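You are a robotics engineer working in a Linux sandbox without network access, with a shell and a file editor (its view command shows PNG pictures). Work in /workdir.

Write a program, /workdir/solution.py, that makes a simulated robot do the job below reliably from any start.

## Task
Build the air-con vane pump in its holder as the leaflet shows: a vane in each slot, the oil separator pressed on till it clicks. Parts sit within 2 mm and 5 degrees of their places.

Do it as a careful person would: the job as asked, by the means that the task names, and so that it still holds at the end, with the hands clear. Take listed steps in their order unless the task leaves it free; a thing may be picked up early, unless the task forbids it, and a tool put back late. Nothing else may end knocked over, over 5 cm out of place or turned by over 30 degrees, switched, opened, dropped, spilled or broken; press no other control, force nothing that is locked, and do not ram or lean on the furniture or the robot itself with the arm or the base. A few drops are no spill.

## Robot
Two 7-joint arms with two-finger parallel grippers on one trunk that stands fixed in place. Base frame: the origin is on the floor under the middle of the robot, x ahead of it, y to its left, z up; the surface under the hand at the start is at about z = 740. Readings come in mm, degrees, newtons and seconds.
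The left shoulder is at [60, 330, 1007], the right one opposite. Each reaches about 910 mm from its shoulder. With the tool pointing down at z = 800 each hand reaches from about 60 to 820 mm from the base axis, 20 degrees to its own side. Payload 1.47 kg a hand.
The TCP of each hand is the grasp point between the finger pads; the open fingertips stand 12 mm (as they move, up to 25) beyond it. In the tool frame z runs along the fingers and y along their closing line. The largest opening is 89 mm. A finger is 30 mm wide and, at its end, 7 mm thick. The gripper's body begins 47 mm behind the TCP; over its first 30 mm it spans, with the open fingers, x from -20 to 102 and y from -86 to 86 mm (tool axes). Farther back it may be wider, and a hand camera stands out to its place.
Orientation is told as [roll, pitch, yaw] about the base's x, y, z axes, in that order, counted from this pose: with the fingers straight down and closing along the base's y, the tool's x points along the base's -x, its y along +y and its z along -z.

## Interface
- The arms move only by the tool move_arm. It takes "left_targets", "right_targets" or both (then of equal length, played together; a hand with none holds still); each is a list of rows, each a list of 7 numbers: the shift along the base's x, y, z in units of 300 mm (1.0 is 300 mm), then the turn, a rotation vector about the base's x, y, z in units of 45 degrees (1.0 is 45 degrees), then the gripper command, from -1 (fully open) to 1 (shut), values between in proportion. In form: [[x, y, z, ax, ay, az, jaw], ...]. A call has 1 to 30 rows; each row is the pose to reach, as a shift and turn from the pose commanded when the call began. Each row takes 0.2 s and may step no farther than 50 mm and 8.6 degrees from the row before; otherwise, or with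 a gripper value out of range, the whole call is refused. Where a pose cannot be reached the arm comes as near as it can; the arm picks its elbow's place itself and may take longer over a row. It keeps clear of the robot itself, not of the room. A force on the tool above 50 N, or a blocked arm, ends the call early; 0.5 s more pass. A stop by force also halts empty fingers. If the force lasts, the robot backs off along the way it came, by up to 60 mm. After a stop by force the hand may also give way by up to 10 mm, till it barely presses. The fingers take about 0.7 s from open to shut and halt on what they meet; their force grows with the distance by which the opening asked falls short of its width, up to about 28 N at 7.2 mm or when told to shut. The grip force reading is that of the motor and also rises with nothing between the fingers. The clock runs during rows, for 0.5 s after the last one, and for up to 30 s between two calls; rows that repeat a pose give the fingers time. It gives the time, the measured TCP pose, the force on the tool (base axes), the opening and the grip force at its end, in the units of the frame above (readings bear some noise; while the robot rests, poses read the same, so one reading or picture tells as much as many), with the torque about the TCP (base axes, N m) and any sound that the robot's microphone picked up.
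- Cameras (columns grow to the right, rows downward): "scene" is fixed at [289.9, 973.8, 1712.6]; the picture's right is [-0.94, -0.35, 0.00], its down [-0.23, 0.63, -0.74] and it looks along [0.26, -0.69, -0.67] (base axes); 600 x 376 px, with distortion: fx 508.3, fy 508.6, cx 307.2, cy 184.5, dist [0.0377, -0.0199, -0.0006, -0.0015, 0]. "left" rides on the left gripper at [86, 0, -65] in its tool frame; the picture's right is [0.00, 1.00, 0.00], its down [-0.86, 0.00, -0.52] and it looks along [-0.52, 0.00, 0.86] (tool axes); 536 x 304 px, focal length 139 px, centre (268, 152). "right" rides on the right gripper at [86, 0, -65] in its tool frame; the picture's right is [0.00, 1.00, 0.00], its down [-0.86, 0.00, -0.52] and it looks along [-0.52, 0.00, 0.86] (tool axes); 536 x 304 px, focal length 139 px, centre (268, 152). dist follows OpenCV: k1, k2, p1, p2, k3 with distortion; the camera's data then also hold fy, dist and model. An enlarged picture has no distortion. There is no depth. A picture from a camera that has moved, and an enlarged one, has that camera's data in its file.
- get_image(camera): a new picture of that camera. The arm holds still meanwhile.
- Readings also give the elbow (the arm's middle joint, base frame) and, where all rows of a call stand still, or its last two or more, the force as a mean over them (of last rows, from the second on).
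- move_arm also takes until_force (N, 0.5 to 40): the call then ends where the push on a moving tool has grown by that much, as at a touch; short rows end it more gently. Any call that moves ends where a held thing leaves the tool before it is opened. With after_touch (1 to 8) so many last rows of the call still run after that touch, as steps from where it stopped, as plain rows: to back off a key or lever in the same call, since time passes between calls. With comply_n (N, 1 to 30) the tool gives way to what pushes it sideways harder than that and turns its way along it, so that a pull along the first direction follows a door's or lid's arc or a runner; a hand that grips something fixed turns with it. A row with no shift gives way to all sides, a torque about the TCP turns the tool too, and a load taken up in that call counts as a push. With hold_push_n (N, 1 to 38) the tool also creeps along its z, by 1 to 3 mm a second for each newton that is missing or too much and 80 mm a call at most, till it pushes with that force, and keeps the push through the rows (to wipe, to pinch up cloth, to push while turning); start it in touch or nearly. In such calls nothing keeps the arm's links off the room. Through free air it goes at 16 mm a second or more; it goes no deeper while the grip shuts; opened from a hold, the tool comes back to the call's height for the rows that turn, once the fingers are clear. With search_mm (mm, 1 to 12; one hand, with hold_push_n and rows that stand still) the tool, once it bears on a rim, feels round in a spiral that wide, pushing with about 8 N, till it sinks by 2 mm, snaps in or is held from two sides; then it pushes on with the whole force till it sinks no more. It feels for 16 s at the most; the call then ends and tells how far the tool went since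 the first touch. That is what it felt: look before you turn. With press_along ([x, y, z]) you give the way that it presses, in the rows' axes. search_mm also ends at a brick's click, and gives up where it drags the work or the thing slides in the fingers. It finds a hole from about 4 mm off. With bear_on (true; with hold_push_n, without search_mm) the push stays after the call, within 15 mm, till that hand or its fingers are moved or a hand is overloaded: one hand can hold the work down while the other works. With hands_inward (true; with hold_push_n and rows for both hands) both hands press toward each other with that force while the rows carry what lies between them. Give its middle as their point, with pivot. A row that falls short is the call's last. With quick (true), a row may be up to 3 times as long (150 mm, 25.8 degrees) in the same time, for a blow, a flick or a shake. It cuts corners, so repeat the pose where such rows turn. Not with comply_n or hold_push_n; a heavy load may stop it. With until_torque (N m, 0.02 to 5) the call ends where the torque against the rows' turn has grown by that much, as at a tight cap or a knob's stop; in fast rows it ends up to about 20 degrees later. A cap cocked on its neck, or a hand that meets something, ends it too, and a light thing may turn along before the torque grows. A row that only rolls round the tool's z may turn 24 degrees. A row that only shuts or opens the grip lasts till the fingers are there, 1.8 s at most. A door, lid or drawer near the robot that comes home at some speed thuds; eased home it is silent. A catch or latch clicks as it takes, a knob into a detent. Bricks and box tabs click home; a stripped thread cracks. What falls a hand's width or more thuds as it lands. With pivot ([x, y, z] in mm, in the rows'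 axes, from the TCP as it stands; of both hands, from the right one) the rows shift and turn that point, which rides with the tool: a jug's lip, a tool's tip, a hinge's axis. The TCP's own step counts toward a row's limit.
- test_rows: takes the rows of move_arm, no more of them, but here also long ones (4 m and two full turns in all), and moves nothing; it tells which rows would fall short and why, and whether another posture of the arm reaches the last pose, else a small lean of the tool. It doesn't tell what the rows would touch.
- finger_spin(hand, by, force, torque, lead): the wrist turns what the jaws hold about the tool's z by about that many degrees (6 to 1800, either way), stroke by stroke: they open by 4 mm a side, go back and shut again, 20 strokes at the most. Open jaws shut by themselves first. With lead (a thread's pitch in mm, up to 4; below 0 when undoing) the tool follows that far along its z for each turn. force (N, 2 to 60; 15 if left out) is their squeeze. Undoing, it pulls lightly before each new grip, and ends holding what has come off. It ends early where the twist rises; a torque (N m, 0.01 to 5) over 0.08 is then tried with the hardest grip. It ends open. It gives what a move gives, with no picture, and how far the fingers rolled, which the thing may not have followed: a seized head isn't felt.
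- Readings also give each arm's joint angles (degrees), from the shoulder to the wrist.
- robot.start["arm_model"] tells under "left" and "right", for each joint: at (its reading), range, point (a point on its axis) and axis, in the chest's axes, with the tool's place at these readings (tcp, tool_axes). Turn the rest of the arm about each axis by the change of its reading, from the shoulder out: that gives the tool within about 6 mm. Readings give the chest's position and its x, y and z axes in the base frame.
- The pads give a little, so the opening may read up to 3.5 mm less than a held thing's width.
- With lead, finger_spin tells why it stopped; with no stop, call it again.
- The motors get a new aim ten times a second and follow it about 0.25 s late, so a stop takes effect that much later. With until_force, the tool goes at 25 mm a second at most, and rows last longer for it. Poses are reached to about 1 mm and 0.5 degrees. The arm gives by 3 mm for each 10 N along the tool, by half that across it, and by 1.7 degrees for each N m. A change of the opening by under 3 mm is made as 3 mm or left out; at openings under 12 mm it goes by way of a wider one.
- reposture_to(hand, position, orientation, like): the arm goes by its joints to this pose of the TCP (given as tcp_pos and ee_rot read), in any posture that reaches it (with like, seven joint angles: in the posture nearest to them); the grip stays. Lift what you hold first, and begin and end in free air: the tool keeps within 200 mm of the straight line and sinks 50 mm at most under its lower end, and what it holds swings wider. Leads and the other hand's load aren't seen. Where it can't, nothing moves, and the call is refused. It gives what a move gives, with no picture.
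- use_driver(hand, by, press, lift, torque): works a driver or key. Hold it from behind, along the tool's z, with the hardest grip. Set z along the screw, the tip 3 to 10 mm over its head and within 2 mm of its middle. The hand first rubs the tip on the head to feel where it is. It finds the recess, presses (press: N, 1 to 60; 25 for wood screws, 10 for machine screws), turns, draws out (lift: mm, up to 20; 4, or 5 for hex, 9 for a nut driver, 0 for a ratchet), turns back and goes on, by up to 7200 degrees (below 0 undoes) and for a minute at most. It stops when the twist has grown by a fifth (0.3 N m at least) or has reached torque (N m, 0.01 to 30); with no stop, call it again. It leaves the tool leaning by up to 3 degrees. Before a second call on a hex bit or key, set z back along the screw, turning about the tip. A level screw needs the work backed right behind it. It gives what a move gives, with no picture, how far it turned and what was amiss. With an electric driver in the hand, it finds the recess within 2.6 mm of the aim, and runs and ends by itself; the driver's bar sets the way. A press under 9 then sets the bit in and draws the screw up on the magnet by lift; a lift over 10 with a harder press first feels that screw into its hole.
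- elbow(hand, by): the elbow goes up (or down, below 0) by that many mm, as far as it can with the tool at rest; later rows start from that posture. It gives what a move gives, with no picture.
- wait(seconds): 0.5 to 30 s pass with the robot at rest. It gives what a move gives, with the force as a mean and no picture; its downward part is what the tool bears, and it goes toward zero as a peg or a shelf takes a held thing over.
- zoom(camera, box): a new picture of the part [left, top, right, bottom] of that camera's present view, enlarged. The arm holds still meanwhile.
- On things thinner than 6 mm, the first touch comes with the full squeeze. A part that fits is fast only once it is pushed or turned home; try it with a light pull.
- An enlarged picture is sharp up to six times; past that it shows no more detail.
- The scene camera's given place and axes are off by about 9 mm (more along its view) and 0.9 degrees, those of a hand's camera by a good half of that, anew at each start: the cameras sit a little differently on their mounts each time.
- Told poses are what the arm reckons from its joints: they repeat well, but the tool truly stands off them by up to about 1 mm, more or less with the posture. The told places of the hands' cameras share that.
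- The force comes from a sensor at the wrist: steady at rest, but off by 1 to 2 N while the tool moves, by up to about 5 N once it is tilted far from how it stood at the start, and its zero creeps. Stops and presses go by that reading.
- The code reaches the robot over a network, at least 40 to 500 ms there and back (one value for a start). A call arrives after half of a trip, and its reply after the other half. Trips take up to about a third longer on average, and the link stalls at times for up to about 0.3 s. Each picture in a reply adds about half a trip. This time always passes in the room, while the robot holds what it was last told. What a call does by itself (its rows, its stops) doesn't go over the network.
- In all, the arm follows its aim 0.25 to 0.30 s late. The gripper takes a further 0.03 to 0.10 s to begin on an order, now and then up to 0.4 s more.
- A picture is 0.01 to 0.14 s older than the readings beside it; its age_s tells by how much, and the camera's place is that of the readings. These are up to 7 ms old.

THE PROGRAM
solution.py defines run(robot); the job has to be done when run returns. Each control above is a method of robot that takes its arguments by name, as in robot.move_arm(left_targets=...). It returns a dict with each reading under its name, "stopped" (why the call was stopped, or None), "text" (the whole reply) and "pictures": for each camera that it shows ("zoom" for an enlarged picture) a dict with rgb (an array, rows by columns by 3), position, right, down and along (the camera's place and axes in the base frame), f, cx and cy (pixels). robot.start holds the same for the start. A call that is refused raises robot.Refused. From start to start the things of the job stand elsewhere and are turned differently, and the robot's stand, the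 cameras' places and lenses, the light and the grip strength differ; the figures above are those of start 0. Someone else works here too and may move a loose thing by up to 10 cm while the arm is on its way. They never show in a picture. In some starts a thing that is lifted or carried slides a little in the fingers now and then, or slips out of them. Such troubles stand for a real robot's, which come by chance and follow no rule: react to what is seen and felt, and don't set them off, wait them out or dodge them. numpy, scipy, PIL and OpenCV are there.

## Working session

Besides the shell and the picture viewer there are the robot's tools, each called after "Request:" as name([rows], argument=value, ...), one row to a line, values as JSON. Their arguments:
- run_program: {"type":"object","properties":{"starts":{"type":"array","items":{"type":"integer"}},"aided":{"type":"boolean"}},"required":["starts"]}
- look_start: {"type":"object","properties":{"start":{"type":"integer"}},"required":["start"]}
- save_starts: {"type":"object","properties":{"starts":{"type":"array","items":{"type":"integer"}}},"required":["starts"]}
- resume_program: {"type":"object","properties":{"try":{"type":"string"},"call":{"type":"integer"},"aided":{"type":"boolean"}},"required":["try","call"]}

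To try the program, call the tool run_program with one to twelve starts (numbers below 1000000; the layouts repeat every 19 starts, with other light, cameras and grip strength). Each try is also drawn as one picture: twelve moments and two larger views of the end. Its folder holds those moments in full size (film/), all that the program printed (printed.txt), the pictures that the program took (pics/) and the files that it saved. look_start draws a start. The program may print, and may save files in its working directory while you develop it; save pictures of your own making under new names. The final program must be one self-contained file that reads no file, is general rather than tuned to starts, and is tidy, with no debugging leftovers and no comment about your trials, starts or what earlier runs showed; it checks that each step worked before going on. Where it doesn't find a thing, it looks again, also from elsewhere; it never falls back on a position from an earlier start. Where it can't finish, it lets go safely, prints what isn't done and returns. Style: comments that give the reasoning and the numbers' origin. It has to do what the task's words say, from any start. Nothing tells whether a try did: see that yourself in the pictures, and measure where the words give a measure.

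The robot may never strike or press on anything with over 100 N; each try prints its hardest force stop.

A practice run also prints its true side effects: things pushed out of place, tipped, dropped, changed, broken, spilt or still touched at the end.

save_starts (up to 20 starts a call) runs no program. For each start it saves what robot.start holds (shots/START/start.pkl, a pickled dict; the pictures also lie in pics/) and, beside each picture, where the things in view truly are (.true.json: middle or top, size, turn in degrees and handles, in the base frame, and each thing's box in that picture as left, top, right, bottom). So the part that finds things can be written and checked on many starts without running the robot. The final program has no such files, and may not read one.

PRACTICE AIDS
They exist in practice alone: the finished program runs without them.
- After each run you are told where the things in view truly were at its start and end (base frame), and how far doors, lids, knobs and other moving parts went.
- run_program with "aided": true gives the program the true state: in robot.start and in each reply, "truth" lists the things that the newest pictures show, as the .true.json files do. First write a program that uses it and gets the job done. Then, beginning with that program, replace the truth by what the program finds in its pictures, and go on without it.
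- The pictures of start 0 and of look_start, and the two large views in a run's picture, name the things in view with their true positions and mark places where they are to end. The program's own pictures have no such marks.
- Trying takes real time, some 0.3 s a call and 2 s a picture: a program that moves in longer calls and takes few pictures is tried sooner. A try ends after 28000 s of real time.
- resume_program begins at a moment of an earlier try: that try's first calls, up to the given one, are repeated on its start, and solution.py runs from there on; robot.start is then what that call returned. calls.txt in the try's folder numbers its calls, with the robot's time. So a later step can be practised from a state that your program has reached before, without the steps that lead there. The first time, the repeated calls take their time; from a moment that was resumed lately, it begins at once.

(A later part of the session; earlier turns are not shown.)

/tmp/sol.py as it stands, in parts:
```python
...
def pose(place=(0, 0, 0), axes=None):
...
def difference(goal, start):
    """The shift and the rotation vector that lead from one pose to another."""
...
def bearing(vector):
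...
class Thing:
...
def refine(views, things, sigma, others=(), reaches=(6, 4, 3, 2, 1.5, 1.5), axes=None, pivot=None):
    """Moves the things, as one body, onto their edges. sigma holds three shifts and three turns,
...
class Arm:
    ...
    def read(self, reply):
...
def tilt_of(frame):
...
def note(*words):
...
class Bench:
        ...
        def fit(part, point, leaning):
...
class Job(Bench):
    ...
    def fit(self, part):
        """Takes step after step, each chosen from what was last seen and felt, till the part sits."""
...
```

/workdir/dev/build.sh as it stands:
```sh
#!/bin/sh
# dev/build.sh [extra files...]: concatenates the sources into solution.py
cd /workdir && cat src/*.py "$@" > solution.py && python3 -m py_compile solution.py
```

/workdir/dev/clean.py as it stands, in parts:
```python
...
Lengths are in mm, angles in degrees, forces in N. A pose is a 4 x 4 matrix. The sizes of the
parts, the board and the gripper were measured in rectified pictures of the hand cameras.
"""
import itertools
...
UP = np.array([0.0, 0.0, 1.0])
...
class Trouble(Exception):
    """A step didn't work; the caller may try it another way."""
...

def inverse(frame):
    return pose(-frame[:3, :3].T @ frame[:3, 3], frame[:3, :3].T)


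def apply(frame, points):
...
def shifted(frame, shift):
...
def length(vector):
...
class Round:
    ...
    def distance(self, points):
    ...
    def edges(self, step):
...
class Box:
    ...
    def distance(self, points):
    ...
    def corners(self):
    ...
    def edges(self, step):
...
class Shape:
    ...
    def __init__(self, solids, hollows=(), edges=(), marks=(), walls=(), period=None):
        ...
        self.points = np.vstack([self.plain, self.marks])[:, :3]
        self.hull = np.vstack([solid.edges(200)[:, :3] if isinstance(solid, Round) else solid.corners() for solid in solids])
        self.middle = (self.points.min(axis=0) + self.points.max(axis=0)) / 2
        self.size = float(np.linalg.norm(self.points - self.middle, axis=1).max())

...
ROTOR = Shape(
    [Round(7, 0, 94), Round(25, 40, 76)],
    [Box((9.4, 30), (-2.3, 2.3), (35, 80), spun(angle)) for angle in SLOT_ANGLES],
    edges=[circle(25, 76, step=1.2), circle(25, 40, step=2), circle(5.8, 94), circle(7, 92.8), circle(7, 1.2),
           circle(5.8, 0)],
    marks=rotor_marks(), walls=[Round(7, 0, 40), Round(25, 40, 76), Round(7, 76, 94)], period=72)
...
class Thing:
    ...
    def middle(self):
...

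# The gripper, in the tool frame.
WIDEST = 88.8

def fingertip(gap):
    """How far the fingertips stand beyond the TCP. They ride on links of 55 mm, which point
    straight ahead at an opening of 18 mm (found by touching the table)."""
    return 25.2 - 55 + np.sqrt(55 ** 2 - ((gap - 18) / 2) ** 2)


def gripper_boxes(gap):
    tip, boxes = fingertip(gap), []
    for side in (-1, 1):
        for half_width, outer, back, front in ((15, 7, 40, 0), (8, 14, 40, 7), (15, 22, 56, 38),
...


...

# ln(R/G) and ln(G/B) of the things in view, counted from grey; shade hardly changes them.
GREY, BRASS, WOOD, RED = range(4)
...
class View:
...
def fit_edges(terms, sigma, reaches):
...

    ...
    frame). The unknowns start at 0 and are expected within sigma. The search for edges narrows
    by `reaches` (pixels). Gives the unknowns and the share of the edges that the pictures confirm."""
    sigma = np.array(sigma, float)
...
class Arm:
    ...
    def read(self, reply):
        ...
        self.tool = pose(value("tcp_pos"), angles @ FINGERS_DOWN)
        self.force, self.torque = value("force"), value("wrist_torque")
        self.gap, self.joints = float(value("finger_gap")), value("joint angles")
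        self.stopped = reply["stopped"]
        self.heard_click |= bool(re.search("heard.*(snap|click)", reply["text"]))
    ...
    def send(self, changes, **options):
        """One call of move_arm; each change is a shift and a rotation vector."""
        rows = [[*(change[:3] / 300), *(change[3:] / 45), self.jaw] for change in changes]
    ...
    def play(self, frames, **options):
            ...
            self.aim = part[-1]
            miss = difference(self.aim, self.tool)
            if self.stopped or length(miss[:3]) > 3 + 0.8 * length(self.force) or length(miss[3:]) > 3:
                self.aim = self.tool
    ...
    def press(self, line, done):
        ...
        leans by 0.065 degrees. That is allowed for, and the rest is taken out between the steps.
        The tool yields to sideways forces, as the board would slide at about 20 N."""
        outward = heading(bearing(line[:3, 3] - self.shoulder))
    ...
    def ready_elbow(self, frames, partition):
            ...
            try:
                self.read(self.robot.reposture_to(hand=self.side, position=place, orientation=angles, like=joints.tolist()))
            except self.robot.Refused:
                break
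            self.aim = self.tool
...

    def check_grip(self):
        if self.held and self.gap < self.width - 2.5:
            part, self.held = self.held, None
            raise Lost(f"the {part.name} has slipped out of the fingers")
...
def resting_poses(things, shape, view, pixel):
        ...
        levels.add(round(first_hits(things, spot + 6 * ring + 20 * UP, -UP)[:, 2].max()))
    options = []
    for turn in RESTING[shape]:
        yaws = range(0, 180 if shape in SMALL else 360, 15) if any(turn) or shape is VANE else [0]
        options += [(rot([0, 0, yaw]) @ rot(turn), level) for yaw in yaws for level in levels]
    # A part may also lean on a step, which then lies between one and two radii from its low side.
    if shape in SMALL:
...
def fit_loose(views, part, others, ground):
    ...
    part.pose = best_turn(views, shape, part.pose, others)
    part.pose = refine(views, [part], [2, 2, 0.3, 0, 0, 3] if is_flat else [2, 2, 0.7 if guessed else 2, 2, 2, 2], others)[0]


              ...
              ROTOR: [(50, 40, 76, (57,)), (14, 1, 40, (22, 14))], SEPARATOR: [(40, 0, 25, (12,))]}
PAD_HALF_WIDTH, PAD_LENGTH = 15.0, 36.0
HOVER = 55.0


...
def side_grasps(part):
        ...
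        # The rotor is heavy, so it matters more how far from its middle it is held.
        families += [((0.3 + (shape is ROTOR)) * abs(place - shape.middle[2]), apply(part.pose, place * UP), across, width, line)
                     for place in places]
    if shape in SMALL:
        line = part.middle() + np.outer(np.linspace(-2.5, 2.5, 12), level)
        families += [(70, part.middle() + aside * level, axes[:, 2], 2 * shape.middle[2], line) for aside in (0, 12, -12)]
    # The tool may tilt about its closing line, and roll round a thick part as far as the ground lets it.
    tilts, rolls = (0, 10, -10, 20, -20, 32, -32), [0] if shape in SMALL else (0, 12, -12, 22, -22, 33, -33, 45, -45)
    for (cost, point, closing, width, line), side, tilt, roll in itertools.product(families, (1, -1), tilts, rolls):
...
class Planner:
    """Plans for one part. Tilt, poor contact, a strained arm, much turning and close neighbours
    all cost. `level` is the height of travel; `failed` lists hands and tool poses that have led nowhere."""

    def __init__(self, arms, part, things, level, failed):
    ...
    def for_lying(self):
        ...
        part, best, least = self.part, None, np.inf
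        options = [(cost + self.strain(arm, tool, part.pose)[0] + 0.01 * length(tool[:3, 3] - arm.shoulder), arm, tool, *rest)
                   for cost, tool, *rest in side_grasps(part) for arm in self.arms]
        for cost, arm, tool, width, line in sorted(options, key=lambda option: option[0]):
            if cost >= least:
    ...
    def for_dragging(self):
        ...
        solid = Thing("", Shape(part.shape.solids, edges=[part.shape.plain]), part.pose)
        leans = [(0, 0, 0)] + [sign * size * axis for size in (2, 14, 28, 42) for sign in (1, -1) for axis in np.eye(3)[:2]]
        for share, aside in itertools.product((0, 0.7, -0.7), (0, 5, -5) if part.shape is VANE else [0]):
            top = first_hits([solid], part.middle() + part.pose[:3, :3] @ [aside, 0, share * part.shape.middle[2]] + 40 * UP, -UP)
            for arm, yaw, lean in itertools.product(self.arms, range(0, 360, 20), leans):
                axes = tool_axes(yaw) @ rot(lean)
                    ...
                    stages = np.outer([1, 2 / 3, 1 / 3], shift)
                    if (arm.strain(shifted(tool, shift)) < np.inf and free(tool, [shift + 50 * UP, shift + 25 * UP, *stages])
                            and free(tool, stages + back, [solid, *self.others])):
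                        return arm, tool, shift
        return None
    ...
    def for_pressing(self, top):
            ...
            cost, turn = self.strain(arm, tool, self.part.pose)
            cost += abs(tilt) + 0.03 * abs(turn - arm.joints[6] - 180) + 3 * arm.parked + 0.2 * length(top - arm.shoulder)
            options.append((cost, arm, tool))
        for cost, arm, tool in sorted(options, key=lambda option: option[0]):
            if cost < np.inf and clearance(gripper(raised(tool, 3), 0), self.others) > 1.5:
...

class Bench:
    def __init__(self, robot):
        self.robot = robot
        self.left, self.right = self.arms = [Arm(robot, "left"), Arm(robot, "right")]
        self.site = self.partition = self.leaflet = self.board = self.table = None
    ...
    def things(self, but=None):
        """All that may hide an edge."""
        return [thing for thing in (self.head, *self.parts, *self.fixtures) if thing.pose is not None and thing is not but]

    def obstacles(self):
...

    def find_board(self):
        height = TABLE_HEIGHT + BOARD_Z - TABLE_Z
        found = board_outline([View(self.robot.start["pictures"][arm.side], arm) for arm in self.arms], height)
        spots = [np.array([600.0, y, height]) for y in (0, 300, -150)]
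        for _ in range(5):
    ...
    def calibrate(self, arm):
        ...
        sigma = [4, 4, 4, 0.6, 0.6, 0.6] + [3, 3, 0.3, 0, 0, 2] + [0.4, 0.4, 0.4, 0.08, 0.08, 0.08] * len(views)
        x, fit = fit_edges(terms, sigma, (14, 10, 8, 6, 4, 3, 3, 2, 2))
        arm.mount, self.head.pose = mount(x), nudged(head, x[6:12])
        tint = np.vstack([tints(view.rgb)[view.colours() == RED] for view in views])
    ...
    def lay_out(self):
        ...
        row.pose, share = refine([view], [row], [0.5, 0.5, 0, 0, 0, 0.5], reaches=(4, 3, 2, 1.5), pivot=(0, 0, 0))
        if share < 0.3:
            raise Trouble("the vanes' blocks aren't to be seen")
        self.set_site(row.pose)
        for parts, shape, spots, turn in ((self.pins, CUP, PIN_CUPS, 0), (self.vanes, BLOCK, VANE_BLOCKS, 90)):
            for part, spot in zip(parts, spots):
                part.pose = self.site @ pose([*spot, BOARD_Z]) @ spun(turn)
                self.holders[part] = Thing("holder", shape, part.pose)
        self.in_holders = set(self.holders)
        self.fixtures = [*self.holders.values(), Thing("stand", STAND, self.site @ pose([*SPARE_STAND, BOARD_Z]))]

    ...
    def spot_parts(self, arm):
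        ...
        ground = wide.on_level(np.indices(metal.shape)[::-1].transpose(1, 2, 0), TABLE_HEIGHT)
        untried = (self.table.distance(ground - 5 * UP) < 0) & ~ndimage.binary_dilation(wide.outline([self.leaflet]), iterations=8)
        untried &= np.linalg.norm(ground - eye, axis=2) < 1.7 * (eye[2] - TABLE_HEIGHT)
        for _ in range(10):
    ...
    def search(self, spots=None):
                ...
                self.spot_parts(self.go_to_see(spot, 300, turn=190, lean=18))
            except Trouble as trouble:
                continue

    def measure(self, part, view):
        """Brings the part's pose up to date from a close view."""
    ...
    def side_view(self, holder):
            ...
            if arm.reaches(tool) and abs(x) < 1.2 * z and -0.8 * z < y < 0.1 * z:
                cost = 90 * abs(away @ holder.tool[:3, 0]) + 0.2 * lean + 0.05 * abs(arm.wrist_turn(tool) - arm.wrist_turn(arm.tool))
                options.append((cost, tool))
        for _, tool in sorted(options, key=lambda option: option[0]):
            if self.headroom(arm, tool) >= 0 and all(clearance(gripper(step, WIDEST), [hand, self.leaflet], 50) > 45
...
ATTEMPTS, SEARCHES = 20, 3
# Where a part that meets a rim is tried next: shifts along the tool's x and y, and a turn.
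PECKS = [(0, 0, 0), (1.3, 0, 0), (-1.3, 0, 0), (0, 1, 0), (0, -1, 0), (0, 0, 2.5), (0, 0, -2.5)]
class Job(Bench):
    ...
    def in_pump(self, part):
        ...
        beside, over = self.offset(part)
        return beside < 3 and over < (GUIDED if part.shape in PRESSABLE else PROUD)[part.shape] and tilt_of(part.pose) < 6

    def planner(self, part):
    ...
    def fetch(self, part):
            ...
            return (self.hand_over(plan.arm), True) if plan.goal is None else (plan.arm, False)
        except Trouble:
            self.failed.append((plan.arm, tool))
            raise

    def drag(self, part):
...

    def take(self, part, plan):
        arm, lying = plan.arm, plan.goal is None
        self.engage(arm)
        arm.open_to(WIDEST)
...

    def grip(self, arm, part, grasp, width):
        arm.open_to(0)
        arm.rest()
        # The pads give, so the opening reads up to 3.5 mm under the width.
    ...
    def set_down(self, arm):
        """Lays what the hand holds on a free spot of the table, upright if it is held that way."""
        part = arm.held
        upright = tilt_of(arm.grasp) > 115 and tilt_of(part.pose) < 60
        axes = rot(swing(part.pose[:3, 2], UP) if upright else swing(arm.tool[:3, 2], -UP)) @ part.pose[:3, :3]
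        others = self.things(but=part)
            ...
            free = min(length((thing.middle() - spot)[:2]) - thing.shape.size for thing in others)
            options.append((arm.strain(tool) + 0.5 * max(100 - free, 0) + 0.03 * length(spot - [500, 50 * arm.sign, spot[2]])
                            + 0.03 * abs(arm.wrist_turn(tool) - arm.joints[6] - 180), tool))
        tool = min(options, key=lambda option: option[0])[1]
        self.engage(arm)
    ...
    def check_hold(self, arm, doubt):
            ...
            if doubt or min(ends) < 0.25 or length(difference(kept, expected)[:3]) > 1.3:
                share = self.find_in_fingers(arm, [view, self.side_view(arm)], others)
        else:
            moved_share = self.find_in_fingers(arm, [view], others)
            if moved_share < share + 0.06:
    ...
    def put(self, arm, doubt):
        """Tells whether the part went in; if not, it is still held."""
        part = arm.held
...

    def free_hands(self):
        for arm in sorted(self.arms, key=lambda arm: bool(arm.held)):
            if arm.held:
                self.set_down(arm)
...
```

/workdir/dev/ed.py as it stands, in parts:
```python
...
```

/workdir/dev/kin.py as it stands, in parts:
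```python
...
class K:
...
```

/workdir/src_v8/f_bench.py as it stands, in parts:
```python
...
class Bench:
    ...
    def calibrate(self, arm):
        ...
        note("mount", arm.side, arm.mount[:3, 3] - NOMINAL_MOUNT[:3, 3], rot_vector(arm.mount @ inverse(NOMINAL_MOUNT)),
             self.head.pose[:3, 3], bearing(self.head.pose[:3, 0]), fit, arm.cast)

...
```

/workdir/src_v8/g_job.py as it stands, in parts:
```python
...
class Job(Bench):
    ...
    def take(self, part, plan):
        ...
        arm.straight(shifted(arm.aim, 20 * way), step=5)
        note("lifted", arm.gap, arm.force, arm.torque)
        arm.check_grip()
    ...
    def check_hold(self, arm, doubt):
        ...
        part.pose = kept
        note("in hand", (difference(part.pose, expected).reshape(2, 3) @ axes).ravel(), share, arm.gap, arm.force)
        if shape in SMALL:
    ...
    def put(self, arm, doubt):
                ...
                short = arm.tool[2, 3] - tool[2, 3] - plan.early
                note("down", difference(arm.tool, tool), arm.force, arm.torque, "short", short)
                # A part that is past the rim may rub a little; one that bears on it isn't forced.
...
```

```bash
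cd /workdir && cat > dev/t140.py <<'EOF'
exec(open('/workdir/dev/lost.py').read().split("if __name__")[0])
ims=[]
L,site,room=load('030_start138')
for i in (71,72,73,74,76,77):
    v=view(L,i);fit=L[i]['fits'][0]
    built=[Thing(n,globals()[n],p) for n,p in fit['before']]
    print(i,built[0].pose[:3,3],bearing(built[0].pose[:3,0]),[ (t.name,t.pose[:3,3],round(tilt_of(t.pose),1)) for t in built[1:]],fit['share'])
    ims.append(draw(v,built,1))
    f,s=refine([v],built[:1],[5,5,5,4,4,4],built,reaches=(16,12,9,6,4,3,2,1.5))
    print('   free',difference(f,built[0].pose),s)
mont(ims,'/workdir/dev/a.png',3,1)
EOF
python3 dev/t140.py
```

```text
71 [646.66  -9.21 798.28] 0.7326495215810992 [('PIN', array([684.5 ,  -8.72, 789.28]), 0.0), ('PIN', array([608.82,  -9.69, 789.28]), 0.0)] 0.7593837380409241
   free [ 0.6  -0.05  0.72 -0.37  0.59 -0.59] 0.8317709565162659
72 [646.99  -9.13 798.41] 0.2427062646344064 [('PIN', array([684.52,  -8.97, 789.41]), 0.0), ('PIN', array([609.46,  -9.29, 789.41]), 0.0)] 0.4036891460418701
   free [-2.35 -1.43  3.92 -1.45 -1.09 -0.62] 0.7610000967979431
73 [645.26  -9.9  798.41] -0.8877421988759362 [('PIN', array([681.87, -10.47, 789.41]), 0.0), ('PIN', array([608.65,  -9.34, 789.41]), 0.0)] 0.42825454473495483
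   free [-5.75 -1.24  8.56 -2.53 -4.36  0.74] 0.7569751739501953
74 [642.8   -9.75 798.37] -0.4416578867948425 [('PIN', array([676.78, -10.01, 789.37]), 0.0), ('PIN', array([608.81,  -9.49, 789.37]), 0.0)] 0.13300146162509918
   free [ 4.12 -8.56 17.03  4.11  0.21 -0.04] 0.24131765961647034
76 [642.8   -9.75 798.37] -0.4416578867948425 [('PIN', array([676.78, -10.01, 789.37]), 0.0), ('PIN', array([608.81,  -9.49, 789.37]), 0.0)] 0.12535159289836884
   free [ 5.01  2.76  5.47 -0.17  2.04  3.78] 0.14291715621948242
77 [642.8   -9.75 798.37] -0.4416578867948425 [('PIN', array([676.78, -10.01, 789.37]), 0.0), ('PIN', array([608.81,  -9.49, 789.37]), 0.0)] 0.1538165658712387
   free [-1.4   1.27 13.43 -5.47 -1.83 -1.14] 0.17890781164169312
```

View /workdir/dev/a.png

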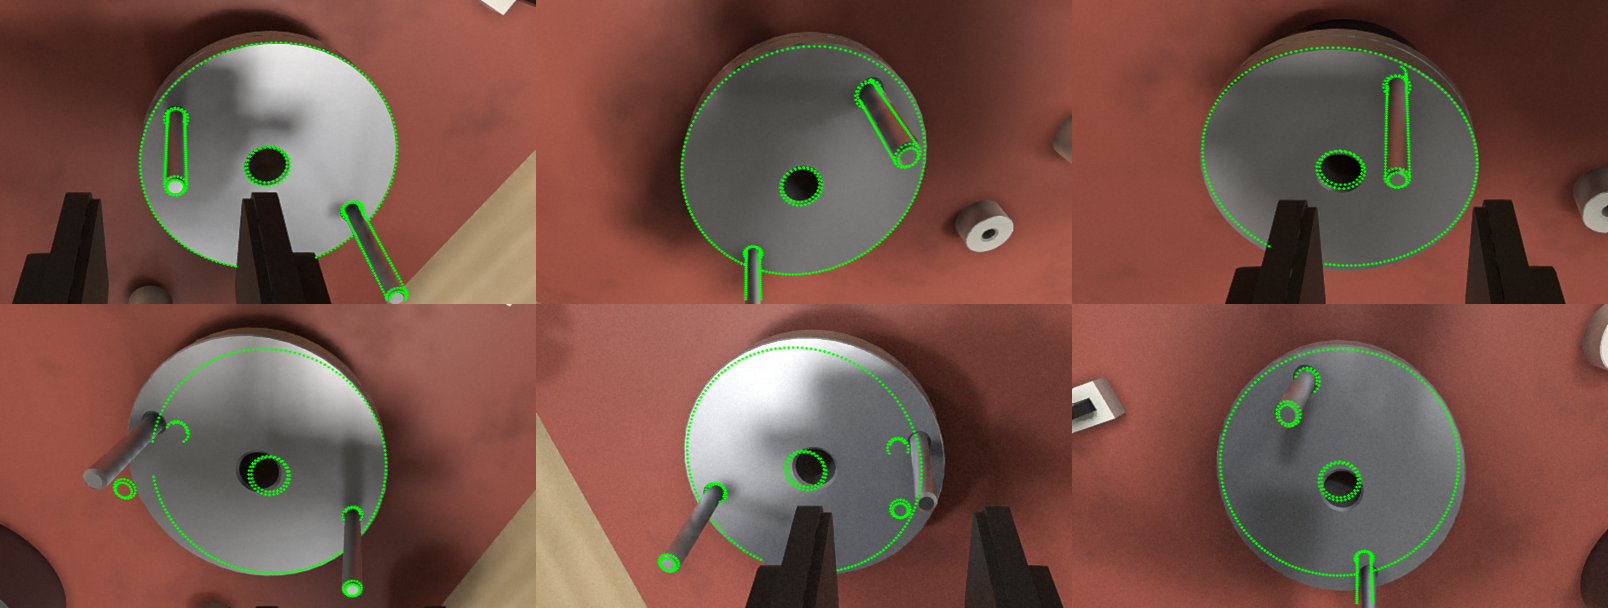

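```bash
cd /workdir && cat > dev/t141.py <<'EOF'
import pickle,glob,numpy as np
for d in sorted(glob.glob('/workdir/runs/025*'))[:4]+sorted(glob.glob('/workdir/runs/034*'))+glob.glob('/workdir/runs/031_start143')+glob.glob('/workdir/runs/030_start129')+glob.glob('/workdir/runs/027_start98'):
    L=pickle.load(open(d+'/log.pkl','rb'));err={}
    n=0
    for e in L:
        for f in e['fits']:
            n+= f['before'][0][0]=='HEAD' and len(f['before'])>1
            for name,p in f['before']:
                err[name]=max(err.get(name,0),np.abs(p[:3,:3].T@p[:3,:3]-np.eye(3)).max())
            err['tool']=max(err.get('tool',0),np.abs(e['tool2'][:3,:3].T@e['tool2'][:3,:3]-np.eye(3)).max())
    print(d[-12:],n,{k:float(f'{v:.0e}') for k,v in err.items() if k in ('HEAD','ROTOR','VANE','PLATE','tool')})
EOF
python3 dev/t141.py
```

```text
025_start107 25 {'HEAD': 4e-05, 'tool': 6e-08, 'ROTOR': 0.0003, 'PLATE': 4e-05, 'VANE': 0.0003}
025_start108 21 {'HEAD': 2e-06, 'tool': 1e-09, 'ROTOR': 2e-05, 'PLATE': 2e-06, 'VANE': 2e-05}
025_start109 21 {'HEAD': 9e-06, 'tool': 2e-08, 'ROTOR': 2e-05, 'PLATE': 9e-06, 'VANE': 2e-05}
025_start110 9 {'HEAD': 6e-12, 'tool': 6e-14, 'ROTOR': 8e-16, 'PLATE': 3e-16}
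034_start143 26 {'HEAD': 0.0002, 'tool': 1e-06, 'ROTOR': 0.001, 'PLATE': 0.0002, 'VANE': 0.002}
034_start146 27 {'HEAD': 0.0006, 'tool': 3e-06, 'ROTOR': 0.004, 'PLATE': 0.0006, 'VANE': 0.004}
034_start149 23 {'HEAD': 3e-06, 'tool': 5e-08, 'ROTOR': 2e-05, 'PLATE': 3e-06, 'VANE': 2e-05}
034_start152 10 {'HEAD': 4e-10, 'tool': 9e-16, 'ROTOR': 8e-16, 'PLATE': 1e-15}
034_start154 25 {'HEAD': 1e-05, 'tool': 1e-07, 'ROTOR': 7e-05, 'PLATE': 1e-05, 'VANE': 7e-05}
034_start156 21 {'HEAD': 5e-07, 'tool': 7e-09, 'ROTOR': 3e-06, 'PLATE': 5e-07, 'VANE': 3e-06}
031_start143 32 {'HEAD': 0.03, 'tool': 0.0006, 'ROTOR': 0.3, 'PLATE': 0.03, 'VANE': 0.3}
030_start129 26 {'HEAD': 0.008, 'tool': 9e-16, 'ROTOR': 8e-16, 'PLATE': 1e-15}
/027_start98 28 {'HEAD': 0.01, 'tool': 6e-05, 'ROTOR': 0.06, 'PLATE': 0.01, 'VANE': 0.07}
```

```bash
cd /workdir && cat > dev/e200.py <<'EOF'
exec(open('/workdir/dev/ed.py').read())
# --- geometry
sub(A,'''def inverse(frame):
    return pose(-frame[:3, :3].T @ frame[:3, 3], frame[:3, :3].T)
''','''def inverse(frame):
    """Not by transposing: rounding errors would then treble each time that a pose is updated."""
    return np.linalg.inv(frame)
''')
sub(A,'''        self.hull = np.vstack([solid.edges(200)[:, :3] if isinstance(solid, Round) else solid.corners() for solid in solids])
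''','''        self.hull = np.vstack([solid.edges(200)[:, :3] if isinstance(solid, Round) else solid.corners()
                               for solid in solids])
''')
sub(A,'''    straight ahead at an opening of 18 mm (found by touching the table)."""''',
      '''    straight ahead at an opening of 18 mm; there the tips stand farthest out, by 25 mm."""''')
# --- arm
sub(C,'''        self.force, self.torque = value("force"), value("wrist_torque")
        self.gap, self.joints = float(value("finger_gap")), value("joint angles")
''','''        self.force, self.gap, self.joints = value("force"), float(value("finger_gap")), value("joint angles")
''')
sub(C,'''                self.read(self.robot.reposture_to(hand=self.side, position=place, orientation=angles, like=joints.tolist()))
''','''                self.read(self.robot.reposture_to(hand=self.side, position=place, orientation=angles,
                                                  like=joints.tolist()))
''')
sub(G,'arm.gap, arm.force, arm.torque)','arm.gap, arm.force)')
sub(G,'arm.force, arm.torque, "short"','arm.force, "short"')
# --- find
sub(D,'''    part.pose = refine(views, [part], [2, 2, 0.3, 0, 0, 3] if is_flat else [2, 2, 0.7 if guessed else 2, 2, 2, 2], others)[0]
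''','''    sigma = [2, 2, 0.3, 0, 0, 3] if is_flat else [2, 2, 0.7 if guessed else 2, 2, 2, 2]
    part.pose = refine(views, [part], sigma, others)[0]
''')
# --- plan
sub(P,'''        families += [((0.3 + (shape is ROTOR)) * abs(place - shape.middle[2]), apply(part.pose, place * UP), across, width, line)
                     for place in places]
''','''        rate = 1.3 if shape is ROTOR else 0.3
        families += [(rate * abs(place - shape.middle[2]), apply(part.pose, place * UP), across, width, line)
                     for place in places]
''')
sub(P,'''        families += [(70, part.middle() + aside * level, axes[:, 2], 2 * shape.middle[2], line) for aside in (0, 12, -12)]
''','''        families += [(70, part.middle() + aside * level, axes[:, 2], 2 * shape.middle[2], line)
                     for aside in (0, 12, -12)]
''')
sub(P,'''        options = [(cost + self.strain(arm, tool, part.pose)[0] + 0.01 * length(tool[:3, 3] - arm.shoulder), arm, tool, *rest)
                   for cost, tool, *rest in side_grasps(part) for arm in self.arms]
''','''        options = []
        for (cost, tool, width, line), arm in itertools.product(side_grasps(part), self.arms):
            cost += self.strain(arm, tool, part.pose)[0] + 0.01 * length(tool[:3, 3] - arm.shoulder)
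            options.append((cost, arm, tool, width, line))
''')
sub(P,'''        leans = [(0, 0, 0)] + [sign * size * axis for size in (2, 14, 28, 42) for sign in (1, -1) for axis in np.eye(3)[:2]]
''','''        leans = [(0, 0, 0)] + [sign * size * axis
                               for size in (2, 14, 28, 42) for sign in (1, -1) for axis in np.eye(3)[:2]]
''')
sub(P,'''            top = first_hits([solid], part.middle() + part.pose[:3, :3] @ [aside, 0, share * part.shape.middle[2]] + 40 * UP, -UP)
''','''            within = part.middle() + part.pose[:3, :3] @ [aside, 0, share * part.shape.middle[2]]
            top = first_hits([solid], within + 40 * UP, -UP)
''')
sub(P,'''                    if (arm.strain(shifted(tool, shift)) < np.inf and free(tool, [shift + 50 * UP, shift + 25 * UP, *stages])
''','''                    if (arm.strain(shifted(tool, shift)) < np.inf
                            and free(tool, [shift + 50 * UP, shift + 25 * UP, *stages])
''')
sub(P,'''            cost += abs(tilt) + 0.03 * abs(turn - arm.joints[6] - 180) + 3 * arm.parked + 0.2 * length(top - arm.shoulder)
            options.append((cost, arm, tool))
''','''            cost += abs(tilt) + 0.03 * abs(turn - arm.joints[6] - 180) + 3 * arm.parked
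            options.append((cost + 0.2 * length(top - arm.shoulder), arm, tool))
''')
# --- bench
sub(F,'''        return [thing for thing in (self.head, *self.parts, *self.fixtures) if thing.pose is not None and thing is not but]
''','''        every = self.head, *self.parts, *self.fixtures
        return [thing for thing in every if thing.pose is not None and thing is not but]
''')
sub(F,'''        x, fit = fit_edges(terms, sigma, (14, 10, 8, 6, 4, 3, 3, 2, 2))
''','''        x, share = fit_edges(terms, sigma, (14, 10, 8, 6, 4, 3, 3, 2, 2))
        if share < 0.5:
            raise Trouble(f"the {arm.side} camera's views of the front head don't agree")
''')
sub(F,'0]), fit, arm.cast)','0]), share, arm.cast)')
sub(F,'''        untried = (self.table.distance(ground - 5 * UP) < 0) & ~ndimage.binary_dilation(wide.outline([self.leaflet]), iterations=8)
''','''        untried = self.table.distance(ground - 5 * UP) < 0
        untried &= ~ndimage.binary_dilation(wide.outline([self.leaflet]), iterations=8)
''')
sub(F,'''            except Trouble as trouble:
                note("search", trouble)
                continue
''','''            except Trouble:
                note("search", __import__("sys").exc_info()[1])
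                continue
''')
sub(F,'''        if share < 0.3:
            return False
        move_all(built, frame)
        if turning and self.plate not in self.fitted:
            frame, share = refine([view], turning, [0.15, 0.15, 0, 0, 0, 1], self.things())
            note("rotor", difference(frame, self.rotor.pose), share)
            move_all(turning, frame)
        return True
''','''        if share < 0.25:
            raise Trouble("the pump isn't to be seen in its place")
        move_all(built, frame)
        if turning and self.plate not in self.fitted:
            move_all(turning, refine([view], turning, [0.15, 0.15, 0, 0, 0, 1], self.things())[0])
''')
sub(F,'''                cost = 90 * abs(away @ holder.tool[:3, 0]) + 0.2 * lean + 0.05 * abs(arm.wrist_turn(tool) - arm.wrist_turn(arm.tool))
                options.append((cost, tool))
''','''                turning = abs(arm.wrist_turn(tool) - arm.wrist_turn(arm.tool))
                options.append((90 * abs(away @ holder.tool[:3, 0]) + 0.2 * lean + 0.05 * turning, tool))
''')
# --- job
sub(G,'''        return beside < 3 and over < (GUIDED if part.shape in PRESSABLE else PROUD)[part.shape] and tilt_of(part.pose) < 6
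''','''        limits = GUIDED if part.shape in PRESSABLE else PROUD
        return beside < 3 and over < limits[part.shape] and tilt_of(part.pose) < 6
''')
sub(G,'''            options.append((arm.strain(tool) + 0.5 * max(100 - free, 0) + 0.03 * length(spot - [500, 50 * arm.sign, spot[2]])
                            + 0.03 * abs(arm.wrist_turn(tool) - arm.joints[6] - 180), tool))
''','''            # Both hands reach best about 500 mm ahead of the trunk.
            aside = length(spot[:2] - [500, 50 * arm.sign])
            turning = abs(arm.wrist_turn(tool) - arm.joints[6] - 180)
            options.append((arm.strain(tool) + 0.5 * max(100 - free, 0) + 0.03 * (aside + turning), tool))
''')
sub(G,'''        part = arm.held
        plan = self.planner(part).for_held(arm, inverse(arm.grasp), arm.width, self.goals(part), arm.joints[6] + 180, 0.2)[1]
''','''        part, turn = arm.held, arm.joints[6] + 180
        plan = self.planner(part).for_held(arm, inverse(arm.grasp), arm.width, self.goals(part), turn, 0.2)[1]
''')
sub(G,'''                share = self.find_in_fingers(arm, [view, self.side_view(arm)], others)
                note("slid", (difference(part.pose, expected).reshape(2, 3) @ axes).ravel(), share)
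''','''                self.find_in_fingers(arm, [view, self.side_view(arm)], others)
                note("slid", (difference(part.pose, expected).reshape(2, 3) @ axes).ravel())
''')
EOF
python3 dev/e200.py && python3 dev/final.py dev/clean.py && grep -n "inverse(" dev/clean.py | wc -l && grep -n "inverse(" dev/clean.py | grep -vE "inverse\((view\.camera\(\)|self\.camera\(\)|self\.pose|self\.frame|arm\.grasp|giver\.grasp|plan\.grasp|arm\.tool|tool|part\.pose|thing\.pose)\)" | cut -c1-170
```

```text
unused global WOOD
2391 lines; over 120: 0 longest 120
34
58:def inverse(frame):
83:    return np.r_[goal[:3, 3] - start[:3, 3], rot_vector(goal @ inverse(start))]
325:    move = frame @ inverse(things[0].pose)
503:    return apply(inverse(views[0].arm.mount), [15, np.mean(edges), 2])
623:        edges = moved_edges(inverse(first.pose) @ thing.pose, edges)
902:            seen = apply(inverse(self.tool @ self.mount), points)
1144:        feigned = shape in SMALL and apply(inverse(leaflet.pose), thing.points())[:, 0].max() > LEAFLET_FOOT - 7
1656:            return lambda x: inverse(nudged(views[k].tool, x[12 + 6 * k:18 + 6 * k]) @ mount(x)) @ nudged(head, x[6:12])
1843:            x, y, z = apply(inverse(tool @ arm.mount), point)
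1862:            view.tool = self.head.pose @ inverse(frame) @ view.tool
1904:        x, y, z = apply(inverse(self.place_of(part)), part.pose[:3, 3])
```

```bash
cd /workdir && cat > dev/e201.py <<'EOF'
exec(open('/workdir/dev/ed.py').read())
sub(A,'''parts, the board and the gripper were measured in rectified pictures of the hand cameras.
"""''','''parts, the board and the gripper were measured in rectified pictures of the hand cameras; the
table's height and the data of arms and cameras are those of the robot's description.
"""''')
sub(A,'''def gripper_boxes(gap):
    tip, boxes''','''def gripper_boxes(gap):
    """Each finger is a stack of boxes that widens from its pad toward its links."""
    tip, boxes''')
sub(A,'''# The gripper, in the tool frame.
WIDEST = 88.8''','''# The gripper, in the tool frame. Fully open, it reads this wide.
WIDEST = 88.8''')
sub(B,'''# ln(R/G) and ln(G/B) of the things in view, counted from grey; shade hardly changes them.''',
      '''# ln(R/G) and ln(G/B) of the steel parts, the separator, the table and the board, counted from
# grey; shade hardly changes them. The board also tells each camera's colour cast.''')
sub(B,'''    by `reaches` (pixels). Gives the unknowns and the share of the edges that the pictures confirm."""''',
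      '''    by `reaches` (pixels). Gives the unknowns and the share of the edges that the pictures confirm:
    0.6 to 0.9 for a right pose, about 0.15 by chance. The limits on that share lie in between."""''')
sub(C,'''        The tool yields to sideways forces, as the board would slide at about 20 N."""''',
      '''        The tool yields to sideways forces, as the board would slide at about 20 N. The last steps
        are the 38 N that a held push may have at most."""''')
sub(C,'''            miss = difference(self.aim, self.tool)
            if self.stopped''','''            # Poses are reached to about 1 mm and 0.5 degrees, less what the arm gives under a load.
            miss = difference(self.aim, self.tool)
            if self.stopped''')
sub(C,'''        """One call of move_arm; each change is a shift and a rotation vector."""''',
      '''        """One call of move_arm, which counts shifts in units of 300 mm and turns in units of 45 degrees."""''')
sub(C,'''    def check_grip(self):
''','''    def check_grip(self):
        """Empty fingers shut, and the thinnest part is 4 mm wide."""
''')
sub(P,'''PAD_HALF_WIDTH, PAD_LENGTH = 15.0, 36.0
HOVER = 55.0''','''PAD_HALF_WIDTH, PAD_LENGTH = 15.0, 36.0
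# From this far over a grasp the fingertips are clear of the part, and the camera sees all of it.
HOVER = 55.0''')
sub(P,'''    """Plans for one part. Tilt, poor contact, a strained arm, much turning and close neighbours
    all cost. `level` is the height of travel; `failed` lists hands and tool poses that have led nowhere."""''',
'''    """Plans for one part. Tilt, poor contact, a strained arm, much turning and close neighbours
    all cost. The unit is a degree of the tool's tilt; the weights only rank what is feasible.
    `level` is the height of travel; `failed` lists hands and tool poses that have led nowhere."""''')
sub(F,'''    def find_board(self):
''','''    def find_board(self):
        """The first pictures give a hint. From 350 mm over that, or else over other spots ahead,
        the whole board should be seen, at its true size."""
''')
sub(F,'''class Bench:
''','''class Bench:
    """What is known of the things: a part's pose is None till it has been seen."""

''')
sub(G,'''    def take(self, part, plan):
''','''    def take(self, part, plan):
        """Looks once more from just over the part, as someone may have moved it; grips and lifts it."""
''')
sub(G,'''    def grip(self, arm, part, grasp, width):
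''','''    def grip(self, arm, part, grasp, width):
        """Shuts the fingers; the opening tells whether they have the part."""
''')
sub(G,'''        """Tells whether the part went in; if not, it is still held."""''',
      '''        """Brings the held part over its place and lowers it by feel. Tells whether it went in; if
        not, it is still held. With doubt, its place in the fingers is measured from two sides."""''')
sub(G,'''    def free_hands(self):
''','''    def free_hands(self):
        """Draws empty hands back from the work, then sets down what is still held."""
''')
sub(G,'''# Where a part that meets a rim is tried next: shifts along the tool's x and y, and a turn.''',
      '''# Where a part that meets a rim is tried next: shifts along the tool's x and y, and a turn. The
# steps are about as large as the arm's own error, which the chamfers then take up.''')
EOF
python3 dev/e201.py && python3 dev/final.py dev/clean.py && dev/build.sh dev/dbg.py
```

```text
unused global WOOD
2409 lines; over 120: 0 longest 120
```

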